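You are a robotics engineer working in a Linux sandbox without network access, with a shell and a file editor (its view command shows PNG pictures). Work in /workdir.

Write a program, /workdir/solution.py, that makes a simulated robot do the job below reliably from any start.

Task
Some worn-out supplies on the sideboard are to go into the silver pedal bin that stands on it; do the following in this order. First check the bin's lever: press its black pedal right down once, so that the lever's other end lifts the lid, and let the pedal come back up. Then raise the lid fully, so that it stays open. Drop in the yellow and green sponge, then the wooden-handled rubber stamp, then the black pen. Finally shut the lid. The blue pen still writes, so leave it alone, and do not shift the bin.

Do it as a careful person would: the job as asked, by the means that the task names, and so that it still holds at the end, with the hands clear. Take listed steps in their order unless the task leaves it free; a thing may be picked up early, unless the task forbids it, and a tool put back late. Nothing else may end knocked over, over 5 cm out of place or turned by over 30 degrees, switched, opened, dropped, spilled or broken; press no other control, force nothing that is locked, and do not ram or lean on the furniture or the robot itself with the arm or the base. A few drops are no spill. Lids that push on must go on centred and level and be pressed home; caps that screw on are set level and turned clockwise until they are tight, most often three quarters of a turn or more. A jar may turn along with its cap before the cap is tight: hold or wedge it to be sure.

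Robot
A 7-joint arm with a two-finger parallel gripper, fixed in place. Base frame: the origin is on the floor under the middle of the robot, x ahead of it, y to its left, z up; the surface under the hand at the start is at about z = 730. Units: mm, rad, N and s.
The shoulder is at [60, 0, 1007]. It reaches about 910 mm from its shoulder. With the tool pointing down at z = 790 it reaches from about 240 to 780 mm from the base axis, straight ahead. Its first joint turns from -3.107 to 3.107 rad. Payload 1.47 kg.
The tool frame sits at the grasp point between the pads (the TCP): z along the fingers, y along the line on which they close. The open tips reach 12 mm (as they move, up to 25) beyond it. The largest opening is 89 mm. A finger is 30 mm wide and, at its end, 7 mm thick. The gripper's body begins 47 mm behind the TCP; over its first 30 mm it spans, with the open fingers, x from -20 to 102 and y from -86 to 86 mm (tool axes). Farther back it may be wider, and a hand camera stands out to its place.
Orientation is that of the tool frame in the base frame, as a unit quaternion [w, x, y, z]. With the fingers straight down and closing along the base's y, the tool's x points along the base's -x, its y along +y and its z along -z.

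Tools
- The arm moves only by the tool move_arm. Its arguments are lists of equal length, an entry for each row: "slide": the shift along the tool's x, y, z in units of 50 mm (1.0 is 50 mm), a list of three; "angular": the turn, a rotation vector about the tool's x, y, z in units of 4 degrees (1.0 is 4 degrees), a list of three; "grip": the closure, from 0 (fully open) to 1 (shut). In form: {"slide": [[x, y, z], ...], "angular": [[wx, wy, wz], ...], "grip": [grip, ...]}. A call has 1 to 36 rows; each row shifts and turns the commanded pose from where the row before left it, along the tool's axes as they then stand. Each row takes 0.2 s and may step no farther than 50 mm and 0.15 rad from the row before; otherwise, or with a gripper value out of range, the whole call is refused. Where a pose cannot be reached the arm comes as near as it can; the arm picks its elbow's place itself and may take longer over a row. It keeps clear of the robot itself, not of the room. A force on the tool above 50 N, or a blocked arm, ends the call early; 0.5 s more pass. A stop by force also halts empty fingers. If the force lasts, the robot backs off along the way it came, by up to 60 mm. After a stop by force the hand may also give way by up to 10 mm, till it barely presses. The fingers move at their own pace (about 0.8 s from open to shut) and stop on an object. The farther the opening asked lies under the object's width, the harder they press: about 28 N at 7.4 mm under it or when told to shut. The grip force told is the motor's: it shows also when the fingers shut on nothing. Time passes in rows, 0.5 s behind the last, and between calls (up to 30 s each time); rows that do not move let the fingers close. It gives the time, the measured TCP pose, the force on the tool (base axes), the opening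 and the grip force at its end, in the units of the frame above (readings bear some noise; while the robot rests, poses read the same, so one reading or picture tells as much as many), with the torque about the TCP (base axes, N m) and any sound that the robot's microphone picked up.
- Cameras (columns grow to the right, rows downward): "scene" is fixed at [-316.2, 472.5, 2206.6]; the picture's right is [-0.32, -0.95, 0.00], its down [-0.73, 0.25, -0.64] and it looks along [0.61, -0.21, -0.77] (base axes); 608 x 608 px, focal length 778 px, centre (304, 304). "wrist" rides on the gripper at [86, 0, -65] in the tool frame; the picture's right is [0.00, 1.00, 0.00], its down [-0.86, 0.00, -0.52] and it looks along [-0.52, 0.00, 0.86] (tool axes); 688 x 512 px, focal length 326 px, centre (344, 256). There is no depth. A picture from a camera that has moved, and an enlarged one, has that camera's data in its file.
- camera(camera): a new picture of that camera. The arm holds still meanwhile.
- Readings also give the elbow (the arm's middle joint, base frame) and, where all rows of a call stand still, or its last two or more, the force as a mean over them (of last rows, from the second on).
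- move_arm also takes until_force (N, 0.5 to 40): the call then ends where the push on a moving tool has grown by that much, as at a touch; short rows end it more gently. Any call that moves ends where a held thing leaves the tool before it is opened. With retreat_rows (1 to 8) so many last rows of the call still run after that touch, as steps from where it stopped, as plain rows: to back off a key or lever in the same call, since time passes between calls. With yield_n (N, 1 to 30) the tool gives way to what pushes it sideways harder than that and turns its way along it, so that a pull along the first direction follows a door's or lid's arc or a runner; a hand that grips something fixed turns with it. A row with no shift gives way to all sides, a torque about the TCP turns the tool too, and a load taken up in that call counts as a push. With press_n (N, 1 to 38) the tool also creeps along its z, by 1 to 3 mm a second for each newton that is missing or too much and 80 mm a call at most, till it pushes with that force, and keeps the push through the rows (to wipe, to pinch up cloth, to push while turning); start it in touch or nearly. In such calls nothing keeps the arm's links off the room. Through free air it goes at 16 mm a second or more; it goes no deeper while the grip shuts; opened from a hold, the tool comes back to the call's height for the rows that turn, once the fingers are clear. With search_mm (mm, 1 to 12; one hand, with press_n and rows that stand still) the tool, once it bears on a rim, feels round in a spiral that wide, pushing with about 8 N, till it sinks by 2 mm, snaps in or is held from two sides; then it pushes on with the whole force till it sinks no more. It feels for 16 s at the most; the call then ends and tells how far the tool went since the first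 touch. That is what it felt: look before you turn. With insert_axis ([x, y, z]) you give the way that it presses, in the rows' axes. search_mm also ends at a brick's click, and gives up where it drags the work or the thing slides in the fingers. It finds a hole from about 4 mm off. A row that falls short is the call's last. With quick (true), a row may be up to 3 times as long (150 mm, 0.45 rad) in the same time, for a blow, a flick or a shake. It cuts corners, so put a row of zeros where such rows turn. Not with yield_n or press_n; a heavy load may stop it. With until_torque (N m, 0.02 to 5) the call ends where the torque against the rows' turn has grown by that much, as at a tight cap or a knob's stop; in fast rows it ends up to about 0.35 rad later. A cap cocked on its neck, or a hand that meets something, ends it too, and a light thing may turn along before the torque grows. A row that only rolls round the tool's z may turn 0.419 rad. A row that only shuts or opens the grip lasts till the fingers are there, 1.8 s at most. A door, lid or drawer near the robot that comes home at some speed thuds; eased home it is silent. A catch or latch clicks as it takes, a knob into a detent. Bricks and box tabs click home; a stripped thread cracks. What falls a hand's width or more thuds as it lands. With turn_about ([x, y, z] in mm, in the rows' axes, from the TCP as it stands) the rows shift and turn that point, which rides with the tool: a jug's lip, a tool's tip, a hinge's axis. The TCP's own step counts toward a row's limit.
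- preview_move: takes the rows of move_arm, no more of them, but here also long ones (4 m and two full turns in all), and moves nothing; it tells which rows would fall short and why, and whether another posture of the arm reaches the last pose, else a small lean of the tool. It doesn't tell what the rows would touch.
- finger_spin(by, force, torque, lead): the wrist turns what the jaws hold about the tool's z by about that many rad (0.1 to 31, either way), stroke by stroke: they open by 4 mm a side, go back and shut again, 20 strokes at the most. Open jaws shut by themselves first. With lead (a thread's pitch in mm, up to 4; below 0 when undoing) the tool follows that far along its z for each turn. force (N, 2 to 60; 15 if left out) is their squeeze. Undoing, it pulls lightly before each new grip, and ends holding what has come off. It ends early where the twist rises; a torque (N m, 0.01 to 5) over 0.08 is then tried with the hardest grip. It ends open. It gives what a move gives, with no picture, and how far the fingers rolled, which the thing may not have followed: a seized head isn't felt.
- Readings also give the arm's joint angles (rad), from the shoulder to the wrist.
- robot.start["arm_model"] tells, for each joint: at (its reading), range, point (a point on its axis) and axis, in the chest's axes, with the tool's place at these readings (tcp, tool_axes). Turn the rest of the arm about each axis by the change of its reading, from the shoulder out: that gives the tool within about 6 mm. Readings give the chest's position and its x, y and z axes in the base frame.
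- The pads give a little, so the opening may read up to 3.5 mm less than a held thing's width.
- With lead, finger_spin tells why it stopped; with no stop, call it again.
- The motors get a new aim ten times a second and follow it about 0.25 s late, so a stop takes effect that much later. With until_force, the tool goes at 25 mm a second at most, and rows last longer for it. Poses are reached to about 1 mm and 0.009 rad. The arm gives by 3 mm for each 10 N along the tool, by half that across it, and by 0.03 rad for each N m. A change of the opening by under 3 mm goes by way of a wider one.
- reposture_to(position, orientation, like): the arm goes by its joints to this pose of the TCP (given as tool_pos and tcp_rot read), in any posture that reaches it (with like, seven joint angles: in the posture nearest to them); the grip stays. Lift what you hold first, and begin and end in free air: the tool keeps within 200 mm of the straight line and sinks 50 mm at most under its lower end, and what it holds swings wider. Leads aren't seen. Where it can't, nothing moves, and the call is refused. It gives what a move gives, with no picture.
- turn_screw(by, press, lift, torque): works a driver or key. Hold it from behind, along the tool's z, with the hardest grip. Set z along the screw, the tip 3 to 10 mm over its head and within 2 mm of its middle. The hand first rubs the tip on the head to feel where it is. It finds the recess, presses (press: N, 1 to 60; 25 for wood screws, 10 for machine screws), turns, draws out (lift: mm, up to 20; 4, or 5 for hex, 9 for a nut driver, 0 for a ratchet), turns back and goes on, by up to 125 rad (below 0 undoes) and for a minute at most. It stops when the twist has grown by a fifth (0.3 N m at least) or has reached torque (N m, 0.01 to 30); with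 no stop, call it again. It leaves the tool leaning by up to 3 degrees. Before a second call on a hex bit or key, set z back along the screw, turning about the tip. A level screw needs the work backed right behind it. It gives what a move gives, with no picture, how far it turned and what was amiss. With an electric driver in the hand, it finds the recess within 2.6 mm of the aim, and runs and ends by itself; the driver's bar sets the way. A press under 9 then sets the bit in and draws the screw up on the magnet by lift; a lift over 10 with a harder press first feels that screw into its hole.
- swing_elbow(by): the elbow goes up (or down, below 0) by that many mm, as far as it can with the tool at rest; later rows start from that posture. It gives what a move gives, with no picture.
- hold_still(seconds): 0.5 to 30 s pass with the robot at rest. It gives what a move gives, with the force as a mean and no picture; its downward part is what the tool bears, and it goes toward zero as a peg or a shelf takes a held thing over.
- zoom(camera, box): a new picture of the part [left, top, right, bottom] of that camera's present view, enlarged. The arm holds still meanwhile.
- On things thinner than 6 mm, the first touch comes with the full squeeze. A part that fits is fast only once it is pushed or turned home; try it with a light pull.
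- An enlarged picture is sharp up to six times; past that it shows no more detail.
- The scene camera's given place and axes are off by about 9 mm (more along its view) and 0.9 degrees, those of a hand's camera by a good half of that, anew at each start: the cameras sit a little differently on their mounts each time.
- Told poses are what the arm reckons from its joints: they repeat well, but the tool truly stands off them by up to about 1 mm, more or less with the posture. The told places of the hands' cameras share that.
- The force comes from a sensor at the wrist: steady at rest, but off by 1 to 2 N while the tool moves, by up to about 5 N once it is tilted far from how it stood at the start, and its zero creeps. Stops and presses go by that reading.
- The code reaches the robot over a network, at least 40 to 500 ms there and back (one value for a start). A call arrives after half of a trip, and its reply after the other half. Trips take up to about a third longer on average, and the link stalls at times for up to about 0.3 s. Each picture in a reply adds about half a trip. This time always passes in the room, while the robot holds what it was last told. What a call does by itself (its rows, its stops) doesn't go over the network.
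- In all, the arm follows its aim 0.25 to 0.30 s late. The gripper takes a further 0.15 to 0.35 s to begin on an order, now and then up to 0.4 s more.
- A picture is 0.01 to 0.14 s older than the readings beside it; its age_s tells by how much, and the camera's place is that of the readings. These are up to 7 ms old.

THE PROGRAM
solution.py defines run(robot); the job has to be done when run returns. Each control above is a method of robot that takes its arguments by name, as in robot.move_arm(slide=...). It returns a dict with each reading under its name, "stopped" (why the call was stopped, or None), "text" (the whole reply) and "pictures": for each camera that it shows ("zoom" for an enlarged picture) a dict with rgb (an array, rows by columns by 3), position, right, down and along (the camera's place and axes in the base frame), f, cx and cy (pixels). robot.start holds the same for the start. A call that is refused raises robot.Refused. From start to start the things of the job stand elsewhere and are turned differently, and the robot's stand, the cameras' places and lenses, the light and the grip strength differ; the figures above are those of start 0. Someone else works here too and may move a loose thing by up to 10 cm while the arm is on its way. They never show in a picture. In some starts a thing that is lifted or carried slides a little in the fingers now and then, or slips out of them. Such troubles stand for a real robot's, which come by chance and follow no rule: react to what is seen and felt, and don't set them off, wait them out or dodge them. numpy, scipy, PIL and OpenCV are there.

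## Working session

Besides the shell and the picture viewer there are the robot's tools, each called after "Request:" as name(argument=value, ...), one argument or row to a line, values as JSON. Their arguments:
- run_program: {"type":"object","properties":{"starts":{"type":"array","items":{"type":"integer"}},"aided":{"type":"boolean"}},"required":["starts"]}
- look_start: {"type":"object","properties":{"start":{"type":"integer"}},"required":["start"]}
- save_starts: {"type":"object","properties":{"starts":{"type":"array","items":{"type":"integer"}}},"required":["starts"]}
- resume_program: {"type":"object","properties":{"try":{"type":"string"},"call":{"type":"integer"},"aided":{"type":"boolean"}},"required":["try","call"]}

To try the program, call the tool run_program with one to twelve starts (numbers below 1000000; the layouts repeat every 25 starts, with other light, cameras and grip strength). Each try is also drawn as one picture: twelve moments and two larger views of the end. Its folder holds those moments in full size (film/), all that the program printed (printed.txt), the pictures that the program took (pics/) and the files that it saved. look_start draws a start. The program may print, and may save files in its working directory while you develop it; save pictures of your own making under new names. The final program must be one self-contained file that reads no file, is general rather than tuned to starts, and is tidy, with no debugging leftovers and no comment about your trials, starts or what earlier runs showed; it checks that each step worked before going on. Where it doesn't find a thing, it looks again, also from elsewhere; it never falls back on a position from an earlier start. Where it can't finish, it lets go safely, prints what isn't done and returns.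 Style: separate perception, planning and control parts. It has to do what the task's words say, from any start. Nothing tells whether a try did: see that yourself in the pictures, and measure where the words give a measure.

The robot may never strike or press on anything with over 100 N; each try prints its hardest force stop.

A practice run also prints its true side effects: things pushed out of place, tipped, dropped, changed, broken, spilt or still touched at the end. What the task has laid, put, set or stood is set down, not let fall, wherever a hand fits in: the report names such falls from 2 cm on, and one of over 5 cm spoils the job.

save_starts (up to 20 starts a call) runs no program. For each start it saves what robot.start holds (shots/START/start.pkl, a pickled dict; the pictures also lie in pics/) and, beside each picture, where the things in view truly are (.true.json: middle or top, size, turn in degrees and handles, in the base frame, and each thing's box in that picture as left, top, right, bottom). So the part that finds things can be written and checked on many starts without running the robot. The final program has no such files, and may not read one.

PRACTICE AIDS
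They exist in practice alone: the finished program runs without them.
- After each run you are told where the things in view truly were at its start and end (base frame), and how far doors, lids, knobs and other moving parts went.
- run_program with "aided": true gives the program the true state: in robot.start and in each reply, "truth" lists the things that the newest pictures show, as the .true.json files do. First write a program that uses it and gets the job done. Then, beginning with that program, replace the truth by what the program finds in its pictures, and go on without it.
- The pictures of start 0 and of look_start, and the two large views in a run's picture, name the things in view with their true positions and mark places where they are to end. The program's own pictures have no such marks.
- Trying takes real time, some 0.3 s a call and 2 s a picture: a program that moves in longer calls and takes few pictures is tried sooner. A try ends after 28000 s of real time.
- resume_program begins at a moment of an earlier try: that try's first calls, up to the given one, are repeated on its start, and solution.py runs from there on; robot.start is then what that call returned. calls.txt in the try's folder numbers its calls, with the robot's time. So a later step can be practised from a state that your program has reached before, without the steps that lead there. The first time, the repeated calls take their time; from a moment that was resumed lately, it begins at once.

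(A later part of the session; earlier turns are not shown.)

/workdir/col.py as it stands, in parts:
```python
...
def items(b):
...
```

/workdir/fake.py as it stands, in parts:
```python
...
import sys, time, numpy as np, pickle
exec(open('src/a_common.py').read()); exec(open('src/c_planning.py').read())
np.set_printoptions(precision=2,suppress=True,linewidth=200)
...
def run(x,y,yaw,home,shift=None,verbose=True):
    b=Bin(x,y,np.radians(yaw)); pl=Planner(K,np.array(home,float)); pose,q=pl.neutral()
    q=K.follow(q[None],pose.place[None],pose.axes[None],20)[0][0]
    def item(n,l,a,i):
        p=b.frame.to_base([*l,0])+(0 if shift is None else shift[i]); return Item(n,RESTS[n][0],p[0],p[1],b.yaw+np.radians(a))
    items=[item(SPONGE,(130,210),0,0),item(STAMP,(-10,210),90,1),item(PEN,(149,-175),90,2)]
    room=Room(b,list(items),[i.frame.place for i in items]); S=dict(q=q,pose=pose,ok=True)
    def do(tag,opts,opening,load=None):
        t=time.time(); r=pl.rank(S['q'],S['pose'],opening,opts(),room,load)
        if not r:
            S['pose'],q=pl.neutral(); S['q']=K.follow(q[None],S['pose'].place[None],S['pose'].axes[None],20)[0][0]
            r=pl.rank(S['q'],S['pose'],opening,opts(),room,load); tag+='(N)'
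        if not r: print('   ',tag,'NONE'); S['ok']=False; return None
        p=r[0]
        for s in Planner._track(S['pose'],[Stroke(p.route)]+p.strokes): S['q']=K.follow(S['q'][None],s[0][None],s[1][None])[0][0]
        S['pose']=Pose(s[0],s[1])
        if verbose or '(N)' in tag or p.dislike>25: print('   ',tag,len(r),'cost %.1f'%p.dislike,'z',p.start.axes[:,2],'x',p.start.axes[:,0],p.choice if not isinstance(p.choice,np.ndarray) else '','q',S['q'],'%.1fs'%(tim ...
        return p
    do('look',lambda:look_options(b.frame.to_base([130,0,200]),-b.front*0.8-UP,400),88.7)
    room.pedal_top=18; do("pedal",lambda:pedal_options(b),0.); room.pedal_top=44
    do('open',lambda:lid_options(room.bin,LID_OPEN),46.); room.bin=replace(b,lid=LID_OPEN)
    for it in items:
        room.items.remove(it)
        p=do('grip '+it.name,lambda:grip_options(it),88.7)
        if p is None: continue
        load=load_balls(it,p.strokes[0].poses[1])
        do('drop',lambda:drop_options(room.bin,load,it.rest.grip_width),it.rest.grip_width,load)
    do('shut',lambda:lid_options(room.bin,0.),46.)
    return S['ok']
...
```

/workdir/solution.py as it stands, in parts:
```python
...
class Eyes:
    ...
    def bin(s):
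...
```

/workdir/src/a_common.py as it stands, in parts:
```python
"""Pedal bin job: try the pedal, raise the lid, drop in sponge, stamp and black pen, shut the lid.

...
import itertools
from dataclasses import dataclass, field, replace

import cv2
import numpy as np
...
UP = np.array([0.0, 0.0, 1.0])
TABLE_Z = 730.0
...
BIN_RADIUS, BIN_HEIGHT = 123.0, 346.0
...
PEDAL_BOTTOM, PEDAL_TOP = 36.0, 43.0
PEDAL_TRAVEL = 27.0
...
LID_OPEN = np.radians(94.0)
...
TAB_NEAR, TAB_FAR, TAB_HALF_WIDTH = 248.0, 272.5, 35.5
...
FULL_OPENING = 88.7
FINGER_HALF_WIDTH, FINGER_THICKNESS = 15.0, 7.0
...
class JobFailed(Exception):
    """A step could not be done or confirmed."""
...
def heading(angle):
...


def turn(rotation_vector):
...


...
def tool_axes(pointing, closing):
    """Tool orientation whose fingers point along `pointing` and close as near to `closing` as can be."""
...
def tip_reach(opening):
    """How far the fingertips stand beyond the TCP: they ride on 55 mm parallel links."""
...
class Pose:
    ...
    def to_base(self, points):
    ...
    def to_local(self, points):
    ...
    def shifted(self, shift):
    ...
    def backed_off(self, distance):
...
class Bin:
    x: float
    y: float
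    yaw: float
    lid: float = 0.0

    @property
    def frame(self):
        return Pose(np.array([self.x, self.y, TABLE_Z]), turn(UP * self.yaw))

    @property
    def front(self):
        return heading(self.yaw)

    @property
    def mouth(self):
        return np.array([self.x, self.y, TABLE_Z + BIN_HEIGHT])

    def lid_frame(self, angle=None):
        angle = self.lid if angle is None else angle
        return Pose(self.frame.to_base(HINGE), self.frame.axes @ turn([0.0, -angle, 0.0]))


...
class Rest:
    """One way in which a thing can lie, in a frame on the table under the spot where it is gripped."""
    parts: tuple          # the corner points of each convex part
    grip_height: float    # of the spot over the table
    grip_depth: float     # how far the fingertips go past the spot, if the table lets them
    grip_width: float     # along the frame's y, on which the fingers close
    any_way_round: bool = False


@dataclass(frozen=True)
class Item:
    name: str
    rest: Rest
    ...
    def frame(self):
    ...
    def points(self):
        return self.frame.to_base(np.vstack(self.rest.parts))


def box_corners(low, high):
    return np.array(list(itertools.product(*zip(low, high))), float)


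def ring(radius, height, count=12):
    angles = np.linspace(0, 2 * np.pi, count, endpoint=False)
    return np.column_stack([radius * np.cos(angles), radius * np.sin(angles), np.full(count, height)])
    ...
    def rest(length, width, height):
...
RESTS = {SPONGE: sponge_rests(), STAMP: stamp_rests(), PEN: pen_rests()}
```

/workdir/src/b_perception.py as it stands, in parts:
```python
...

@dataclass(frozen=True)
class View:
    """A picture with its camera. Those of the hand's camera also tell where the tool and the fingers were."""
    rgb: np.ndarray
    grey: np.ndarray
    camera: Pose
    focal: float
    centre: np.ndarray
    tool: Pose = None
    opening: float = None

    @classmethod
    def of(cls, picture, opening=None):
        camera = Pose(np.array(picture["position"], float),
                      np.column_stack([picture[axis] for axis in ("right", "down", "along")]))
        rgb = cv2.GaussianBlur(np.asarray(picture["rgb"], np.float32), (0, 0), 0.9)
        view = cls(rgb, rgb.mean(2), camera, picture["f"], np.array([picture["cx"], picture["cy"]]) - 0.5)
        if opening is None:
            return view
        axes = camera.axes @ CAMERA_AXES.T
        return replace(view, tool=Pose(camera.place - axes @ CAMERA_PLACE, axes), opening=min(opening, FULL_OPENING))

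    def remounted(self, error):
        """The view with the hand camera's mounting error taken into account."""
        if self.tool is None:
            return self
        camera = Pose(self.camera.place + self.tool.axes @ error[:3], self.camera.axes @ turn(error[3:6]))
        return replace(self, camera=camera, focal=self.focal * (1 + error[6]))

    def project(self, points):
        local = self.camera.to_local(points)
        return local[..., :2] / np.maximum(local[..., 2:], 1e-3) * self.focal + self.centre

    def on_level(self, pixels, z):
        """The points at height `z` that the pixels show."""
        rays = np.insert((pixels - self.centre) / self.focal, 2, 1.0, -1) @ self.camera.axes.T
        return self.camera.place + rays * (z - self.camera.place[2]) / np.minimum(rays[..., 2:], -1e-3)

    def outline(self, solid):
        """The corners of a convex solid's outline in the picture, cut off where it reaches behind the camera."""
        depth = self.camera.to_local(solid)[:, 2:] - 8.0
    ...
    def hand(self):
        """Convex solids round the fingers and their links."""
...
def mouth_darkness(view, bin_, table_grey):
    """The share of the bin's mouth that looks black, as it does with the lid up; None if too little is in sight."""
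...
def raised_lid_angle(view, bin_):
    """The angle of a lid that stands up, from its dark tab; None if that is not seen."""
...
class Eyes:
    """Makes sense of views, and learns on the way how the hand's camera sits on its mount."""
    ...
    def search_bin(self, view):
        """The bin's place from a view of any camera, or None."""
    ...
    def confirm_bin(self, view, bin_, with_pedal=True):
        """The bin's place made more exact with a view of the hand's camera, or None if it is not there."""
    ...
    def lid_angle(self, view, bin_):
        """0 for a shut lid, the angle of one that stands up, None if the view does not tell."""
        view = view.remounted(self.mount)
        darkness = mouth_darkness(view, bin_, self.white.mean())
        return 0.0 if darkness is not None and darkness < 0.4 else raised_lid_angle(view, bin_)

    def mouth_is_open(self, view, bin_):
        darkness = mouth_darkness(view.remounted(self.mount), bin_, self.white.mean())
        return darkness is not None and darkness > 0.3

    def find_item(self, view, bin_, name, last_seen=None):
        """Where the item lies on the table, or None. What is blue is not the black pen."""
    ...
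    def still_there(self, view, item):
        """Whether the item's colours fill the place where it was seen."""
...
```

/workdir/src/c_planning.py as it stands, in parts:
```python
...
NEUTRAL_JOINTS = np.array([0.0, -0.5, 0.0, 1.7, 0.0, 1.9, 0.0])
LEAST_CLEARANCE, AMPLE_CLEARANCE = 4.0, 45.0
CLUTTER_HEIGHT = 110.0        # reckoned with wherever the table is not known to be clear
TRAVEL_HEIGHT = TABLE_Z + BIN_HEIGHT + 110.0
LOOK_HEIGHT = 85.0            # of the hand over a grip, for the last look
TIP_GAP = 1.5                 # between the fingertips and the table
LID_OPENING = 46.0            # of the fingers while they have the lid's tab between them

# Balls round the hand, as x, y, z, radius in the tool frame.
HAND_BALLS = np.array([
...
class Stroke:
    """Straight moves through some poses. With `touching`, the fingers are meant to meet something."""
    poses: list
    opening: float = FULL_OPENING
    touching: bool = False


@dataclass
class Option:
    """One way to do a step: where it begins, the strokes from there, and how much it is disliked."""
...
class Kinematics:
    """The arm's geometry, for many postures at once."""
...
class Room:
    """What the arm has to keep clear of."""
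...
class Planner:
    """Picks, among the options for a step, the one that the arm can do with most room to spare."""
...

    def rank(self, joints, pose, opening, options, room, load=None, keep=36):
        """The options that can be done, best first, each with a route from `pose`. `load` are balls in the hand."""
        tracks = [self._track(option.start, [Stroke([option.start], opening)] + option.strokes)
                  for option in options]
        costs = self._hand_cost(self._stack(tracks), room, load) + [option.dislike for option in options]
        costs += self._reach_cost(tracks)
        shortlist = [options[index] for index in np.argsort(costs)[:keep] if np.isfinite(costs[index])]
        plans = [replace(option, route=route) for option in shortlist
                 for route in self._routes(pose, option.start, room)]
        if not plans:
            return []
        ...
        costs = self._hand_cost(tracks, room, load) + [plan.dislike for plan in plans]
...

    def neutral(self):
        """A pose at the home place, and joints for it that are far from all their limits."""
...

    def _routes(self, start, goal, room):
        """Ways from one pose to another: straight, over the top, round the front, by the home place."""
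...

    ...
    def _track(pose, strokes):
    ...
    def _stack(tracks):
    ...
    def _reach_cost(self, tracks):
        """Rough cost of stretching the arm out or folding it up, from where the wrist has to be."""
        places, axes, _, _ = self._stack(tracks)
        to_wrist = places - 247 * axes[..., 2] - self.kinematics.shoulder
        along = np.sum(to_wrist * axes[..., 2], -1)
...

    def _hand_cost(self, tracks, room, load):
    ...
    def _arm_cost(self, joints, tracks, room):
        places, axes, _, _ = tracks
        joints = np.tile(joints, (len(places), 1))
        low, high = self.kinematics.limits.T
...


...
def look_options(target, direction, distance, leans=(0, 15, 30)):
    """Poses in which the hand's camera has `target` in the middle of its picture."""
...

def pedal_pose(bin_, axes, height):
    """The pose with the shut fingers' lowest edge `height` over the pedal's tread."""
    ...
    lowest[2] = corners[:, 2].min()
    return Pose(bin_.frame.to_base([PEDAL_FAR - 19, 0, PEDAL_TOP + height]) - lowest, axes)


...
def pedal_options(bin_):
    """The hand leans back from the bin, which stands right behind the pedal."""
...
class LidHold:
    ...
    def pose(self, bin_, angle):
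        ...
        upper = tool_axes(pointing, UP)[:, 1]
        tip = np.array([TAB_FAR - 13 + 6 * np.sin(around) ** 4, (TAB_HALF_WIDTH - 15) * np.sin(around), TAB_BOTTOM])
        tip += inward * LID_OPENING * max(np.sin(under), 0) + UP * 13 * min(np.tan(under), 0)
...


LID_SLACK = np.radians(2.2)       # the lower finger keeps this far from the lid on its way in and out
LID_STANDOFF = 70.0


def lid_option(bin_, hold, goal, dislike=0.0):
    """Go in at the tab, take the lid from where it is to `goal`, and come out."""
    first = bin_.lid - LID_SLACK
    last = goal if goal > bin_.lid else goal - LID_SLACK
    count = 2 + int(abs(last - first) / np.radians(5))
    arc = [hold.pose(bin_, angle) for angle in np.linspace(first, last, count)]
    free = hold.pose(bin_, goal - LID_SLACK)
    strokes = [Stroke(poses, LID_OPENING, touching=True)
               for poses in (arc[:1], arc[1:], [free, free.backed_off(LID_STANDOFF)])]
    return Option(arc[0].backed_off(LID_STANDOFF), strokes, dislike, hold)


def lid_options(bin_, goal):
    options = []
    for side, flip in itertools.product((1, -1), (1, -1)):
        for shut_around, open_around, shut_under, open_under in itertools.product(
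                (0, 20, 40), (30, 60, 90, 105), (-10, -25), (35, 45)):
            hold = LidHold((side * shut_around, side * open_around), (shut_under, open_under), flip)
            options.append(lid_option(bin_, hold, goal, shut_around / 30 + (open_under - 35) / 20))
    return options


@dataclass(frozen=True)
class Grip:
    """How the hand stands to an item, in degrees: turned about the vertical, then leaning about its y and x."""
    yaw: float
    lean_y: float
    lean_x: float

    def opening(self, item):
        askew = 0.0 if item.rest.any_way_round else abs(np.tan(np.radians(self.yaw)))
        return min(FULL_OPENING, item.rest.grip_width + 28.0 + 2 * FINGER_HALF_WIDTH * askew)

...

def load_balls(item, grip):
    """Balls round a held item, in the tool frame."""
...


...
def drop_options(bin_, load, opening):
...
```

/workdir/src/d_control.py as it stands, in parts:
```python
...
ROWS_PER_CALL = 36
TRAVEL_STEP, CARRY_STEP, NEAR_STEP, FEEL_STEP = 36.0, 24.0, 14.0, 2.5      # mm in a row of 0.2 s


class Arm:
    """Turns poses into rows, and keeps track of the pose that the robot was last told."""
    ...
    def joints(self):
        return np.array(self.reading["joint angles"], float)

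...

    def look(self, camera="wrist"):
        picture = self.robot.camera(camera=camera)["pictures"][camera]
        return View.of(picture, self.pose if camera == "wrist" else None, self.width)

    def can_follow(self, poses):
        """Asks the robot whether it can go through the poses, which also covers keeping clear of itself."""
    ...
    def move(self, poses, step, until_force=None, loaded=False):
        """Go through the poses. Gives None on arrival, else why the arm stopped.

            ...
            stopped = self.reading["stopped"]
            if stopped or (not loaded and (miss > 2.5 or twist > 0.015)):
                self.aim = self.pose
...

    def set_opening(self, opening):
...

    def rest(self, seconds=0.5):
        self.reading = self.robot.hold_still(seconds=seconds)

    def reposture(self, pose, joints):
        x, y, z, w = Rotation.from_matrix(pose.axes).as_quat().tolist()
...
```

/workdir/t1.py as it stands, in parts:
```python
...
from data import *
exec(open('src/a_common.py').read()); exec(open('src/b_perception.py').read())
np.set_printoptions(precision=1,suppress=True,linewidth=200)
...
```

```bash
cd /workdir; python3 - <<'E'
def edit(path,pairs):
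    s=open(path).read()
    for a,b in pairs:
        assert s.count(a)==1,(a,s.count(a)); s=s.replace(a,b)
    open(path,'w').write(s)
def between(path,a,b,new):
    s=open(path).read(); i=s.index(a); j=s.index(b,i) if b else len(s); open(path,'w').write(s[:i]+new+s[j:])
P='src/c_planning.py'
between(P,'    def rank(','    def neutral(','''    def rank(self, joints, pose, opening, options, room, load=None):
        """The options that can be done, best first, each with a route from `pose`. `load` are balls in the hand."""
        tracks = self._stack([self._track(option.start, [Stroke([option.start], opening)] + option.strokes)
                              for option in options])
        rough = self._hand_cost(tracks, room, load) + self._reach_cost(tracks) + [option.dislike for option in options]
        order = np.argsort(rough)[:min(8 * BATCH, np.isfinite(rough).sum())]
        plans = []
        for first in range(0, len(order), BATCH):
            if plans and plans[0].dislike < rough[order[first]] + 5:
                break
            batch = [replace(options[index], route=route) for index in order[first:first + BATCH]
                     for route in self._routes(pose, options[index].start, room)]
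            plans = sorted(plans + self._weigh(joints, pose, opening, batch, room, load), key=lambda plan: plan.dislike)
        return plans

''')
edit(P,[('''    def _routes(self''','''    def _weigh(self, joints, pose, opening, plans, room, load):
        """The plans that can be done, with all their costs. Loads are carried the short way, over the table."""
        tracks = self._stack([self._track(pose, [Stroke(plan.route, opening)] + plan.strokes) for plan in plans])
        lengths = np.linalg.norm(np.diff(tracks[0][..., :2], axis=1), axis=2).sum(1)
        costs = self._hand_cost(tracks, room, load) + [plan.dislike for plan in plans]
        costs += lengths * (0.001 if load is None else 0.02)
        fit = np.flatnonzero(np.isfinite(costs))
        if len(fit):
            costs[fit] += self._arm_cost(joints, [values[fit] for values in tracks], room)
        return [replace(plan, dislike=cost) for plan, cost in zip(plans, costs) if np.isfinite(cost)]

    def _routes(self'''),
("        places, axes, _, _ = self._stack(tracks)\n","        places, axes, _, _ = tracks\n"),
("LEAST_CLEARANCE, AMPLE_CLEARANCE = 4.0, 45.0\n","LEAST_CLEARANCE, AMPLE_CLEARANCE = 4.0, 45.0\nBATCH = 36                    # of options that are weighed at a time\n"),
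('''def pedal_pose(''','''def search_looks(bin_, spot=None):
    """Target, direction and distance of looks that cover the table round the bin, beginning over `spot`."""
    looks = [((130, 0, 150), (-0.8, 0, -1), 420), ((90, 210, 0), (-0.3, -0.1, -1), 400),
             ((90, -230, 0), (-0.3, 0.1, -1), 400), ((-90, 200, 0), (-0.4, -0.3, -1), 380),
             ((-90, -230, 0), (-0.8, 0, -1), 420), ((200, 0, 0), (-0.6, 0, -1), 300)]
    looks = [(bin_.frame.to_base(target), bin_.frame.axes @ direction, distance) for target, direction, distance in looks]
    return looks if spot is None else [(spot, -0.3 * bin_.front - UP, 300)] + looks


def lid_looks(bin_):
    """Looks that show the mouth, and then also the place where a raised lid's tab stands."""
    return [(bin_.frame.to_base([x, 0, BIN_HEIGHT + z]), bin_.frame.axes @ direction, 350)
            for x, z, direction in ((40, -30, (-0.8, 0, -1)), (-70, 130, (-1, -0.5, -0.4)), (-70, 130, (-1, 0.5, -0.4)))]


def sweep_poses(pose):
    """A pose swung round the robot's own axis, to look for the bin when nothing is known of it."""
    swings = [turn(UP * angle) for angle in np.radians([20, 40, 20, 0, -20, -40, -20, 0])]
    return [Pose(swing @ pose.place, swing @ pose.axes) for swing in swings]


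def pedal_pose('''),
("PEDAL_FAR - 19","PEDAL_FAR - 17"),
("TAB_FAR - 13 + 6 * np.sin(around) ** 4, (TAB_HALF_WIDTH - 15)","TAB_FAR - 12 + 6 * np.sin(around) ** 4, (TAB_HALF_WIDTH - 13)"),
])
between(P,'LID_SLACK = ','def lid_options(','''LID_SLACK = np.radians(2.2)       # the lower finger keeps this far from the lid on its way in and out
LID_STAYS = np.radians(85.0)      # from here on the lid stands by itself
LID_EASING = np.radians(6.0)      # the last of its way down, which is taken slowly
LID_STANDOFF = 70.0


def lid_arc(bin_, hold, first, last):
    count = 2 + int(abs(last - first) / np.radians(5))
    return [hold.pose(bin_, angle) for angle in np.linspace(first, last, count)]


def lid_release(bin_, hold, angle):
    """Strokes that free the hand from the lid at `angle`. A lid that would fall is eased down first."""
    strokes = []
    if angle < LID_STAYS:
        easing = min(angle, LID_EASING)
        strokes = [Stroke(lid_arc(bin_, hold, angle, easing), LID_OPENING, True, LID_STEP),
                   Stroke(lid_arc(bin_, hold, easing, -LID_SLACK), LID_OPENING, True, FEEL_STEP)]
    free = hold.pose(bin_, -LID_SLACK if strokes else angle - LID_SLACK)
    return strokes + [Stroke([free, free.backed_off(LID_STANDOFF)], LID_OPENING, True, LID_STEP)]


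def lid_angle_at(bin_, hold, pose):
    """The lid's angle at which a hold has the hand nearest to `pose`."""
    return min(np.linspace(0, LID_OPEN, 95), key=lambda angle: np.linalg.norm(hold.pose(bin_, angle).place - pose.place))


def lid_option(bin_, hold, goal, dislike=0.0):
    """Go in at the tab, take the lid from where it is to `goal`, and come out."""
    last = max(goal - np.radians(0.5), LID_EASING)
    arc = lid_arc(bin_, hold, bin_.lid - LID_SLACK, last)
    strokes = [Stroke(poses, LID_OPENING, True, LID_STEP) for poses in (arc[:1], arc[1:])]
    return Option(arc[0].backed_off(LID_STANDOFF), strokes + lid_release(bin_, hold, last), dislike, hold)


''')
edit(P,[('''    touching: bool = False
''','''    touching: bool = False
    step: float = NEAR_STEP
'''),
('''LID_OPENING = 46.0            # of the fingers while they have the lid's tab between them
''','''LID_OPENING = 46.0            # of the fingers while they have the lid's tab between them
TRAVEL_STEP, CARRY_STEP, NEAR_STEP, LID_STEP, FEEL_STEP = 36.0, 24.0, 14.0, 5.0, 1.5      # mm in a row of 0.2 s
''')])
between(P,'@dataclass(frozen=True)\nclass Grip:','def load_balls(','''@dataclass(frozen=True)
class Grip:
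    """How the hand stands to an item, in degrees: turned about the vertical, then leaning about its y and x.

    `along` is how far from the item's spot it takes hold, in mm along the item.
    """
    yaw: float
    lean_y: float
    lean_x: float
    along: float = 0.0

    def opening(self, item):
        askew = 0.0 if item.rest.any_way_round else abs(np.tan(np.radians(self.yaw)))
        return min(FULL_OPENING, item.rest.grip_width + 28.0 + 2 * FINGER_HALF_WIDTH * askew)

    def pose(self, item):
        """The pose for gripping, with the fingertips no lower than just over the table, also once they shut."""
        yaw, lean_y, lean_x = np.radians([self.yaw, self.lean_y, self.lean_x])
        axes = tool_axes(-UP, heading(item.yaw + yaw + np.pi / 2)) @ turn([0, lean_y, 0]) @ turn([lean_x, 0, 0])
        half, reach = self.opening(item) / 2 + 5, tip_reach(SHUT_ON_ITEM)
        spot = item.frame.to_base([self.along, 0, item.rest.grip_height])
        if item.rest.thin:
            spot -= axes[:, 0] * FINGER_HALF_WIDTH * np.sign(-np.round(axes[2, 0], 1)) / 2
        pose = Pose(spot, axes).backed_off(reach - item.rest.grip_depth)
        tips = pose.to_base(box_corners([-FINGER_HALF_WIDTH, -half, reach], [FINGER_HALF_WIDTH, half, reach]))
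        return pose.backed_off(max(0.0, TABLE_Z + TIP_GAP - tips[:, 2].min()) / -axes[2, 2])


def grip_option(item, grip, dislike=0.0):
    pose = grip.pose(item)
    start = pose.backed_off(LOOK_HEIGHT)
    return Option(start, [Stroke([pose, start], grip.opening(item), touching=True)], dislike, grip)


def grip_options(item):
    """Thin things need both fingertips near the table, so the hand hardly leans across them.

    They may lie askew between the fingers, which turn them straight as they shut.
    """
    if item.rest.any_way_round:
        yaws, askews, alongs, leans_x, lean_x_scale = range(0, 360, 30), (0,), (0,), (0, -15, 15, -28, 28), 12
    elif item.rest.thin:
        yaws, askews, alongs, leans_x, lean_x_scale = (0, 180), range(-45, 46, 15), (0, -25, 25), (0, -5, 5, -10, 10), 3
    else:
        yaws, askews, alongs, leans_x, lean_x_scale = (0, 180), (0, -12, 12), (0,), range(-24, 25, 8), 7
    return [grip_option(item, Grip(yaw + askew, lean_y, lean_x, along),
                        (askew / 15) ** 2 + (along / 15) ** 2 + (lean_y / 17) ** 2 + (lean_x / lean_x_scale) ** 2)
            for yaw, askew, along, lean_y, lean_x in itertools.product(yaws, askews, alongs, range(-48, 49, 12), leans_x)]


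''')
edit(P,[('''        if item.rest.thin:
            spot -= axes[:, 0] * FINGER_HALF_WIDTH * np.sign(-np.round(axes[2, 0], 1)) / 2
''',''),("tip_reach(SHUT_ON_ITEM)","LONGEST_REACH")])
edit('src/a_common.py',[('''    any_way_round: bool = False
''','''    any_way_round: bool = False

    @property
    def thin(self):
        return self.grip_width < 20
'''),('''@dataclass(frozen=True)
class Pose:''','''LONGEST_REACH = tip_reach(17.8)


@dataclass(frozen=True)
class Pose:'''),
('''        return self.frame.to_base(np.vstack(self.rest.parts))
''','''        return self.frame.to_base(np.vstack(self.rest.parts))

    def as_corrected_by(self, other):
        """This item at the place of a later sighting of it; None if that is more than a small correction."""
        turned = (other.yaw - self.yaw + np.pi / 2) % np.pi - np.pi / 2
        if other.rest is not self.rest or np.hypot(other.x - self.x, other.y - self.y) > 20 or abs(turned) > 0.2:
            return None
        return replace(other, yaw=self.yaw + turned)
''')])
C='src/d_control.py'
edit(C,[("TRAVEL_STEP, CARRY_STEP, NEAR_STEP, FEEL_STEP = 36.0, 24.0, 14.0, 2.5      # mm in a row of 0.2 s\n",""),
("""        return View.of(picture, self.pose if camera == "wrist" else None, self.width)
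""","""        return View.of(picture, self.width if camera == "wrist" else None)
"""),("miss > 2.5","miss > 3"),
('''    def look(''','''    @property
    def holds_something(self):
        return self.opening == 0 and self.width > 3

    def look('''),
('''    def rest(self, seconds=0.5):
        self.reading = self.robot.hold_still(seconds=seconds)

''','')])
edit('src/b_perception.py',[('''    def mouth_is_open(self, view, bin_):
        darkness = mouth_darkness(view.remounted(self.mount), bin_, self.white.mean())
        return darkness is not None and darkness > 0.3
''','''    def mouth_looks_shut(self, view, bin_):
        darkness = mouth_darkness(view.remounted(self.mount), bin_, self.white.mean())
        return darkness is not None and darkness < 0.2
'''),('''        view = view.remounted(self.mount)
        darkness = mouth_darkness(view, bin_, self.white.mean())
        return 0.0 if darkness is not None and darkness < 0.4 else raised_lid_angle(view, bin_)
''','''        return 0.0 if self.mouth_looks_shut(view, bin_) else raised_lid_angle(view.remounted(self.mount), bin_)
''')])
E
cat > src/e_job.py <<'E'
# ======================================================================================
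# The job
# ======================================================================================

TRIES = 8
TOUCH_FORCE, BUMP_FORCE = 4.0, 8.0
LID_TOLERANCE = np.radians(3.5)


class Job:
    """The steps of the job. Each looks before it acts and checks its outcome, or raises JobFailed."""

    def __init__(self, robot):
        self.arm = Arm(robot)
        self.start_pose = self.arm.pose
        self.eyes = Eyes(self.arm.look())
        self.planner = Planner(Kinematics(robot.start), self.start_pose.place)
        self.bin = None
        self.items = {}             # those on the table, as last seen
        self.to_go = list(RESTS)    # the names of those not yet in the bin
        self.clear_spots = []
        self.taken_from = None      # the grip pose of what is in the hand
        self.load = None

    def steps(self):
        return [("find the bin", self.find_bin), ("try the pedal", self.try_pedal),
                ("raise the lid", partial(self.move_lid, LID_OPEN)),
                *[(f"drop in the {name}", partial(self.throw_away, name)) for name in RESTS],
                ("shut the lid", partial(self.move_lid, 0.0))]

    # ---- Getting about ----

    def room(self, without=None):
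        return Room(self.bin, [item for name, item in self.items.items() if name != without], self.clear_spots)

    def plan(self, options, room):
        """The best option that the robot agrees it can follow from where it is, or None."""
        arm = self.arm
        opening = arm.width if arm.holds_something else arm.opening
        for plan in self.planner.rank(arm.joints, arm.aim, opening, options, room, self.load)[:8]:
            if arm.can_follow(plan.route + [pose for stroke in plan.strokes for pose in stroke.poses]):
                return plan
        return None

    def travel(self, plan):
        """Follow a plan's route. Tells whether the hand got there."""
        return self.arm.move(plan.route, TRAVEL_STEP if self.load is None else CARRY_STEP) is None

    def go_home(self):
        plan = self.plan(home_options(self.start_pose.place), self.room())
        return plan is not None and self.travel(plan)

    def go(self, options, room):
        """Go to where the best option begins, if need be from a fresh posture. Gives it, or None if stopped."""
        plan = self.plan(options, room)
        if plan is None and self.go_home():
            self.arm.reposture(*self.planner.neutral())
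            plan = self.plan(options, room)
        if plan is None and self.load is not None and not self.arm.holds_something:
            return None
        if plan is None:
            raise JobFailed("the arm finds no free way there")
        return plan if self.travel(plan) else None

    def views(self, looks):
        """The views from those of the looks that the arm can get to."""
        for look in looks:
            plan = self.plan(look_options(*look), self.room())
            if plan is not None:
                self.travel(plan)
                yield self.arm.look()

    # ---- Finding things ----

    def find_bin(self):
        """Find the bin in a view of either camera, and make sure of it from before its pedal."""
        for view in self.first_views():
            guess = self.eyes.search_bin(view)
            if guess is None:
                continue
            self.bin = replace(guess, lid=self.bin.lid if self.bin else 0.0)
            if np.linalg.norm(self.arm.pose.place - self.start_pose.place) < 10:
                self.arm.reposture(*self.planner.neutral())
            for close_view in self.views(bin_looks(self.bin)):
                found = self.eyes.search_bin(close_view)
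                found = found and self.eyes.confirm_bin(close_view, replace(found, lid=self.bin.lid))
                if found:
                    self.bin = found
                    self.note_items(close_view)
                    return
        raise JobFailed("the bin is not to be seen")

    def first_views(self):
        yield self.arm.look()
        yield self.arm.look("scene")
        if self.bin is None or self.go_home():
            self.arm.reposture(self.start_pose, self.arm.robot.start["joint angles"])
            for pose in sweep_poses(self.start_pose):
                self.arm.move([pose], CARRY_STEP)
                yield self.arm.look()

    def bin_in_place(self, with_pedal=True):
        """Check the bin's place with a fresh view. If it is no longer there, find it again and say no."""
        found = self.eyes.confirm_bin(self.arm.look(), self.bin, with_pedal)
        if found is None:
            self.find_bin()
            return False
        self.bin = found
        return True

    def see_lid(self):
        """Find out how the lid stands: from here, else from elsewhere."""
        for view in itertools.chain([self.arm.look()], self.views(lid_looks(self.bin))):
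            angle = self.eyes.lid_angle(view, self.bin)
            if angle is not None:
                self.bin = replace(self.bin, lid=min(angle, LID_OPEN))
                return
        raise JobFailed("the lid is not to be seen")

    def note_items(self, view):
        """Note where the view shows items that are still to go. Gives their names."""
        seen = {name: self.eyes.find_item(view, self.bin, name, self.items.get(name)) for name in self.to_go}
        seen = {name: item for name, item in seen.items() if item is not None}
        self.items.update(seen)
        self.clear_spots += [item.frame.place for item in seen.values()]
        return list(seen)

    def search(self, name):
        """Look for an item from here, from over its last place and all round the bin. Tells whether it is found."""
        self.arm.set_opening(FULL_OPENING)
        spot = self.items[name].frame.place if name in self.items else None
        views = itertools.chain([self.arm.look()], self.views(search_looks(self.bin, spot)))
        return any(name in self.note_items(view) for view in views)

    # ---- The pedal ----

    def try_pedal(self):
        arm = self.arm
        axes, start = self.touch_pedal()
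        top = arm.pose.place[2]
        arm.move([arm.aim.shifted(-17 * UP)], 2.5, until_force=20.0, loaded=True)
        for _ in range(3):
            at_stop = arm.move([arm.aim.shifted(-20 * UP)], FEEL_STEP, until_force=5.0, loaded=True)
            travel = top - arm.pose.place[2]
            if travel > PEDAL_TRAVEL - 3:
                break
        lid_stayed_down = self.eyes.mouth_looks_shut(arm.look("scene"), self.bin)
        arm.move([pedal_pose(self.bin, axes, -10.0)], FEEL_STEP, loaded=True)
        arm.move([pedal_pose(self.bin, axes, 2.0)], FEEL_STEP / 4, loaded=True)
        arm.move([start], NEAR_STEP)
        if not at_stop or not PEDAL_TRAVEL - 3 < travel < PEDAL_TRAVEL + 8:
            raise JobFailed(f"the pedal was not felt at its stop, after {travel:.0f} mm")
        if lid_stayed_down:
            print("The pedal went right down, but the scene camera did not show the lid rising.")
        self.bin_in_place()

    def touch_pedal(self):
        """Set the shut fingers on the pedal's tread. Gives the tool's axes and the pose to go back to."""
        arm = self.arm
        for _ in range(TRIES):
            arm.set_opening(0.0)
            plan = self.go(pedal_options(self.bin), replace(self.room(), pedal_top=PEDAL_TOP - PEDAL_TRAVEL))
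            if plan is None or not self.bin_in_place():
                continue
            over, on, under = (pedal_pose(self.bin, plan.choice, height) for height in (12.0, 0.0, -9.0))
            if not arm.move([over], LID_STEP, until_force=BUMP_FORCE):
                touched = arm.move([under], FEEL_STEP, until_force=TOUCH_FORCE)
                if touched and abs(arm.pose.place[2] - on.place[2]) < 5:
                    return plan.choice, plan.start
            arm.move([plan.start], NEAR_STEP)
        raise JobFailed("the fingers do not meet the pedal")

    # ---- The lid ----

    def move_lid(self, goal):
        for _ in range(TRIES):
            self.arm.set_opening(LID_OPENING)
            plan = self.go(lid_options(self.bin, goal), self.room())
            if plan is None or not self.lid_in_place():
                continue
            self.swing_lid(lid_option(self.bin, plan.choice, goal))
            self.bin = replace(self.bin, lid=LID_OPEN if goal or self.arm.pose.place[2] > TRAVEL_HEIGHT else 0.0)
            self.see_lid()
            if abs(self.bin.lid - goal) < LID_TOLERANCE:
                return
        raise JobFailed(f"the lid stands at {np.degrees(self.bin.lid):.0f} degrees")

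    def lid_in_place(self):
        """Whether the tab is where the hand is about to go."""
        if self.bin.lid == 0:
            return self.bin_in_place(with_pedal=False)
        pose, angle = self.arm.aim, self.bin.lid
        self.see_lid()
        return self.arm.aim is pose and abs(self.bin.lid - angle) < LID_SLACK

    def swing_lid(self, option):
        """Follow the lid's strokes. At a bump, leave the lid where it rests by itself and come out."""
        arm = self.arm
        entry, *strokes = option.strokes
        if arm.move(entry.poses, entry.step, until_force=BUMP_FORCE):
            arm.move([option.start], NEAR_STEP)
        elif any(arm.move(stroke.poses, stroke.step, until_force=BUMP_FORCE) for stroke in strokes):
            for stroke in lid_release(self.bin, option.choice, lid_angle_at(self.bin, option.choice, arm.pose)):
                arm.move(stroke.poses, stroke.step, until_force=2 * BUMP_FORCE)

    # ---- The items ----

    def throw_away(self, name):
        known, lost_at_mouth = name in self.items, False
        for _ in range(TRIES):
            if not known and not self.search(name):
                if not lost_at_mouth:
                    break
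                print(f"The {name} slipped out over the bin and is not on the table: it is taken to be in the bin.")
                return self.strike_off(name)
            known = self.pick_up(name)
            if self.load is not None:
                if self.drop_in(name):
                    return self.strike_off(name)
                known = False
                lost_at_mouth = np.linalg.norm((self.arm.pose.place - self.bin.mouth)[:2]) < BIN_RADIUS + 60
        raise JobFailed(f"the {name} is not to be found, or does not stay in the hand")

    def strike_off(self, name):
        self.to_go.remove(name)
        self.items.pop(name)

    def pick_up(self, name):
        """One try at taking an item, which sets `load` if it works. Tells whether the item's place is still known."""
        arm, item = self.arm, self.items[name]
        arm.set_opening(FULL_OPENING)
        plan = self.go(grip_options(item), self.room(name))
        if plan is None or name not in self.note_items(arm.look()):
            return False
        item = item.as_corrected_by(self.items[name])
        plan = item and self.plan([grip_option(item, plan.choice)], self.room(name))
        if plan is None:
            return True
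        arm.set_opening(plan.strokes[0].opening)
        if self.reach_for(item, plan) and self.eyes.still_there(arm.look(), item):
            grip = arm.pose
            arm.set_opening(0.0)
            if 3 < arm.width < item.rest.grip_width + 8:
                self.taken_from, self.load = grip, load_balls(item, grip)
            else:
                arm.set_opening(plan.strokes[0].opening)
        arm.move([plan.start], NEAR_STEP)
        if not arm.holds_something:
            self.load = None
        return False

    def reach_for(self, item, plan):
        """Go down round an item. For a thin one the fingertips feel for the table. Tells whether they got there."""
        arm, pose = self.arm, plan.strokes[0].poses[0]
        growth = LONGEST_REACH - tip_reach(arm.opening)       # of the fingers as they shut
        if arm.move([plan.start, pose.backed_off(12)], LID_STEP, until_force=TOUCH_FORCE):
            return False
        touched = arm.move([pose.backed_off(-growth - 9 if item.rest.thin else 0)], FEEL_STEP, until_force=TOUCH_FORCE)
        if touched and pose.to_local(arm.pose.place)[2] < -3:
            return False
        if touched:
            arm.move([arm.aim.backed_off(growth + 0.5)], FEEL_STEP)
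        return True

    def drop_in(self, name):
        """Carry what is in the hand into the bin's mouth and let it go. Tells whether it was held till then."""
        arm = self.arm
        width = self.items[name].rest.grip_width
        plan = self.go(drop_options(self.bin, self.load, width), self.room(name))
        if plan is not None and arm.holds_something and not self.eyes.mouth_looks_shut(arm.look(), self.bin):
            stroke = plan.strokes[0]
            inside = not arm.move(stroke.poses[:1], LID_STEP, until_force=BUMP_FORCE) and arm.holds_something
            if inside:
                arm.set_opening(stroke.opening)
            arm.move([plan.start], NEAR_STEP)
            arm.set_opening(0.0)
            if inside and not arm.holds_something:
                self.load = None
                return True
        if arm.holds_something:
            self.put_back(name)
            self.find_bin()
            self.see_lid()
            if self.bin.lid < LID_OPEN - LID_TOLERANCE:
                self.move_lid(LID_OPEN)
        self.load = None
        return False

    def put_back(self, name):
        """Set what is in the hand down where it was taken from."""
        arm, start = self.arm, self.taken_from.backed_off(LOOK_HEIGHT)
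        if self.go([Option(start)], self.room(name)):
            arm.move([self.taken_from], LID_STEP, until_force=TOUCH_FORCE)
            arm.set_opening(min(FULL_OPENING, self.items[name].rest.grip_width + 28))
            self.load = None
            arm.move([start], NEAR_STEP)

    def withdraw(self):
        """End with the hand empty and clear of everything."""
        if self.arm.holds_something:
            self.put_back(self.to_go[0])
        if self.bin is not None:
            self.go_home()


def run(robot):
    job = Job(robot)
    steps = job.steps()
    try:
        while steps:
            steps[0][1]()
            steps.pop(0)
    except (JobFailed, robot.Refused) as trouble:
        print(f"Stopped: {trouble}. Not done: {', '.join(name for name, _ in steps)}.")
    try:
        job.withdraw()
    except (JobFailed, robot.Refused) as trouble:
        print(f"The hand could not withdraw: {trouble}.")
E
python3 - <<'E'
def edit(path,pairs):
    s=open(path).read()
    for a,b in pairs:
        assert s.count(a)==1,(a,s.count(a)); s=s.replace(a,b)
    open(path,'w').write(s)
edit('/workdir/src/a_common.py',[("from dataclasses import dataclass, field, replace\n","from dataclasses import dataclass, field, replace\nfrom functools import partial\n")])
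s=open('/workdir/src/c_planning.py').read()
i=s.index('def search_looks('); j=s.index('def sweep_poses(')
s=s[:i]+'''def looks_round(bin_, looks):
    """Looks, each a target, a direction and a distance, from the bin's frame into the base frame."""
    return [(bin_.frame.to_base(target), bin_.frame.axes @ direction, distance) for target, direction, distance in looks]


def bin_looks(bin_):
    """Looks that show the pedal, both bands and the table beside the bin."""
    return looks_round(bin_, [((130, 0, 200), (-0.8, side, -1), 400) for side in (0, 0.5, -0.5)])


def lid_looks(bin_):
    """Looks that show the mouth, and then also the place where a raised lid's tab stands."""
    return looks_round(bin_, [((40, 0, BIN_HEIGHT - 30), (-0.8, 0, -1), 350)]
                       + [((-70, 0, BIN_HEIGHT + 130), (-1, side, -0.4), 350) for side in (-0.5, 0.5)])


def search_looks(bin_, spot=None):
    """Looks that cover the table round the bin, beginning over `spot`."""
    looks = looks_round(bin_, [
        ((130, 0, 150), (-0.8, 0, -1), 420), ((90, 210, 0), (-0.3, -0.1, -1), 400), ((90, -230, 0), (-0.3, 0.1, -1), 400),
        ((-90, 200, 0), (-0.4, -0.3, -1), 380), ((-90, -230, 0), (-0.8, 0, -1), 420), ((200, 0, 0), (-0.6, 0, -1), 300)])
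    return looks if spot is None else [(spot, -0.3 * bin_.front - UP, 300)] + looks


def home_options(home):
    return [Option(Pose(home, tool_axes(-UP, heading(yaw)))) for yaw in np.radians(np.arange(0, 360, 45))]


'''+s[j:]
open('/workdir/src/c_planning.py','w').write(s)
E
sed -i 's/load_balls(it,p.strokes\[0\].poses\[1\])/load_balls(it,p.strokes[0].poses[0])/' fake.py; time python3 fake.py | sed -E 's/ z \[.*x \[[^]]*\]//' | cut -c1-170
```

```text
0
    look 175 cost 0.8 None q [ 0.92 -0.52  0.07  1.93 -0.01  1.54 -1.96] 0.6s
    pedal 55 cost 11.2  q [ 0.55 -0.25  0.43  2.66 -0.85  0.52 -1.44] 0.4s
    open 133 cost 7.1 LidHold(around=(0, 30), under=(-25, 45), flip=1) q [ 0.46  0.17 -0.05  1.02  0.08  1.1  -0.95] 2.4s
    grip sponge 57 cost 2.6 Grip(yaw=180, lean_y=-12, lean_x=0, along=0) q [ 0.74 -0.37 -0.52  2.83 -0.5   0.48 -2.48] 0.9s
    drop 97 cost 7.0  q [ 0.83  0.45 -0.45  0.92  0.19  1.81 -2.67] 0.8s
    grip rubber stamp 46 cost 4.3 Grip(yaw=240, lean_y=-12, lean_x=15, along=0) q [ 0.8   0.36 -0.88  2.01  0.7   1.09  0.1 ] 0.7s
    drop 74 cost 7.4  q [ 0.89  0.5  -0.65  0.77  0.32  1.95 -1.16] 0.9s
    grip black pen 36 cost 8.8 Grip(yaw=15, lean_y=-12, lean_x=0, along=0) q [ 1.35  0.7  -0.41  1.46  0.12  1.18 -0.88] 1.2s
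    drop 86 cost 10.5  q [ 1.16 -0.   -0.75  1.58  0.38  1.24 -0.49] 1.6s
    shut 120 cost 10.1 LidHold(around=(0, 90), under=(-25, 35), flip=1) q [ 0.15 -1.05  0.86  2.61 -0.33  0.58 -0.36] 2.0s
1
    look 176 cost 0.8 None q [ 0.83 -0.54 -0.02  1.95 -0.03  1.54 -2.13] 0.6s
    pedal 47 cost 10.9  q [ 0.36 -0.28  0.38  2.71 -0.91  0.37 -1.59] 0.4s
    open 125 cost 8.1 LidHold(around=(0, 60), under=(-25, 45), flip=-1) q [-0.06  0.07  0.23  1.35  0.76  0.79  1.9 ] 2.5s
    grip sponge 49 cost 2.3 Grip(yaw=0, lean_y=12, lean_x=0, along=0) q [-0.16 -0.2   0.29  2.72  0.08  0.4   0.06] 0.8s
    drop 85 cost 8.1  q [ 0.13  0.27  0.3   1.23  0.1   1.49 -0.38] 0.7s
    grip rubber stamp 64 cost 3.4 Grip(yaw=300, lean_y=12, lean_x=15, along=0) q [-0.22  0.32  0.13  1.94  0.37  0.91 -0.88] 0.8s
    drop 68 cost 7.2  q [ 0.16  0.33  0.31  1.05  0.08  1.61 -0.34] 0.9s
    grip black pen 20 cost 9.7 Grip(yaw=180, lean_y=12, lean_x=5, along=0) q [ 0.88  0.59  0.08  1.57 -0.27  1.12  2.65] 1.4s
    drop 66 cost 8.8  q [ 0.29  0.16  0.18  1.39 -0.03  1.35  0.45] 1.0s
    shut 116 cost 10.0 LidHold(around=(0, 90), under=(-25, 35), flip=1) q [-0.19 -1.31  1.    2.7   0.54  0.42 -1.13] 2.2s
23
    look 156 cost 0.9 None q [ 0.58 -0.43  0.07  1.87  0.05  1.51 -2.29] 0.6s
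    pedal 46 cost 10.0  q [ 0.21 -0.14  0.42  2.59 -1.    0.34 -1.61] 0.4s
    open 101 cost 8.2 LidHold(around=(0, 60), under=(-25, 45), flip=-1) q [0.06 0.28 0.1  1.09 0.73 0.85 1.94] 2.4s
    grip sponge 53 cost 2.0 Grip(yaw=0, lean_y=12, lean_x=0, along=0) q [-0.02 -0.03  0.12  2.55 -0.04  0.41  0.13] 0.8s
    drop 95 cost 9.4  q [ 0.21  0.38  0.29  1.09 -0.11  1.44  0.45] 0.7s
    grip rubber stamp 68 cost 3.6 Grip(yaw=300, lean_y=12, lean_x=15, along=0) q [-0.33  0.48  0.29  1.72  0.25  0.95 -0.77] 0.7s
    drop 73 cost 7.6  q [ 0.27  0.52  0.3   0.78 -0.16  1.62  0.47] 0.9s
    grip black pen 19 cost 8.3 Grip(yaw=180, lean_y=12, lean_x=5, along=0) q [ 0.56  0.76  0.48  1.37 -0.55  1.25  2.72] 1.4s
    drop 45 cost 11.6  q [-0.43  0.16  0.91  1.54 -0.13  1.02 -0.26] 0.7s
    shut 97 cost 10.3 LidHold(around=(0, 90), under=(-25, 35), flip=1) q [-0.55 -1.48  1.12  2.56  1.18  0.56 -1.61] 1.7s
4
    look 129 cost 0.8 None q [ 0.47 -0.02  0.05  1.5  -0.11  1.41 -1.5 ] 0.5s
    pedal 62 cost 8.5  q [ 0.51  0.32  0.    1.97 -0.8   0.85 -1.29] 0.3s
    open 52 cost 7.5 LidHold(around=(0, 60), under=(-25, 45), flip=1) q [ 0.34  0.21 -0.53  1.28  0.33  0.54 -0.62] 2.1s
    grip sponge 82 cost 2.1 Grip(yaw=0, lean_y=12, lean_x=0, along=0) q [ 0.25 -0.04 -0.21  2.52 -0.32  0.53  1.09] 0.9s
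    drop 29 cost 13.0  q [ 0.31  0.38 -0.44  1.17  0.43  1.21 -0.19] 0.4s
    grip rubber stamp 73 cost 3.7 Grip(yaw=60, lean_y=12, lean_x=-15, along=0) q [ 0.03  0.29 -0.42  2.01  0.59  0.86 -2.57] 0.8s
    drop 41 cost 10.6  q [ 0.38  0.34 -0.34  1.16 -0.08  1.2   0.13] 0.6s
    grip black pen 30 cost 18.8 Grip(yaw=-45, lean_y=36, lean_x=-5, along=0) q [ 0.83  0.68 -0.43  1.77 -0.51  0.27  1.04] 1.4s
    drop 55 cost 11.0  q [ 0.4   0.33 -0.33  1.25 -0.1   1.14  0.16] 0.6s
    shut 56 cost 11.1 LidHold(around=(0, 90), under=(-25, 35), flip=1) q [ 1.08  0.13 -0.36  1.83 -1.17  1.36  0.32] 1.9s
6
    look 144 cost 0.7 None q [ 0.41 -0.09 -0.14  1.5  -0.25  1.81 -2.45] 0.6s
    pedal 56 cost 9.5  q [ 0.19 -0.07 -0.14  2.5  -1.03  0.52 -1.44] 0.4s
    open 54 cost 8.3 LidHold(around=(0, 105), under=(-25, 45), flip=1) q [ 1.46 -0.9  -1.36  1.78  0.14 -0.19 -0.87] 2.3s
    grip sponge 101 cost 2.9 Grip(yaw=0, lean_y=12, lean_x=0, along=0) q [-0.82 -0.1   0.29  2.62 -0.06  0.41  0.31] 0.8s
    drop 92 cost 8.3  q [-0.52  0.47  0.3   0.95  0.03  1.56 -0.27] 0.7s
    grip rubber stamp 37 cost 3.5 Grip(yaw=300, lean_y=12, lean_x=15, along=0) q [-0.96  0.37  0.21  1.88  0.34  0.87 -0.74] 0.7s
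    drop 41 cost 7.5  q [-0.4   0.5   0.28  0.8  -0.17  1.61  0.58] 0.9s
    grip black pen 26 cost 9.9 Grip(yaw=180, lean_y=12, lean_x=5, along=0) q [-0.04  0.85  0.38  1.18 -0.48  1.32  2.75] 1.3s
    drop 71 cost 13.7  q [-0.39  0.49  0.36  0.91 -0.37  1.63  1.43] 0.8s
    shut 95 cost 11.5 LidHold(around=(0, 90), under=(-25, 35), flip=1) q [-1.17 -1.34  1.14  2.51  0.72  0.48 -1.17] 2.3s
real	0m54.359s
user	0m53.006s
sys	0m1.343s
```

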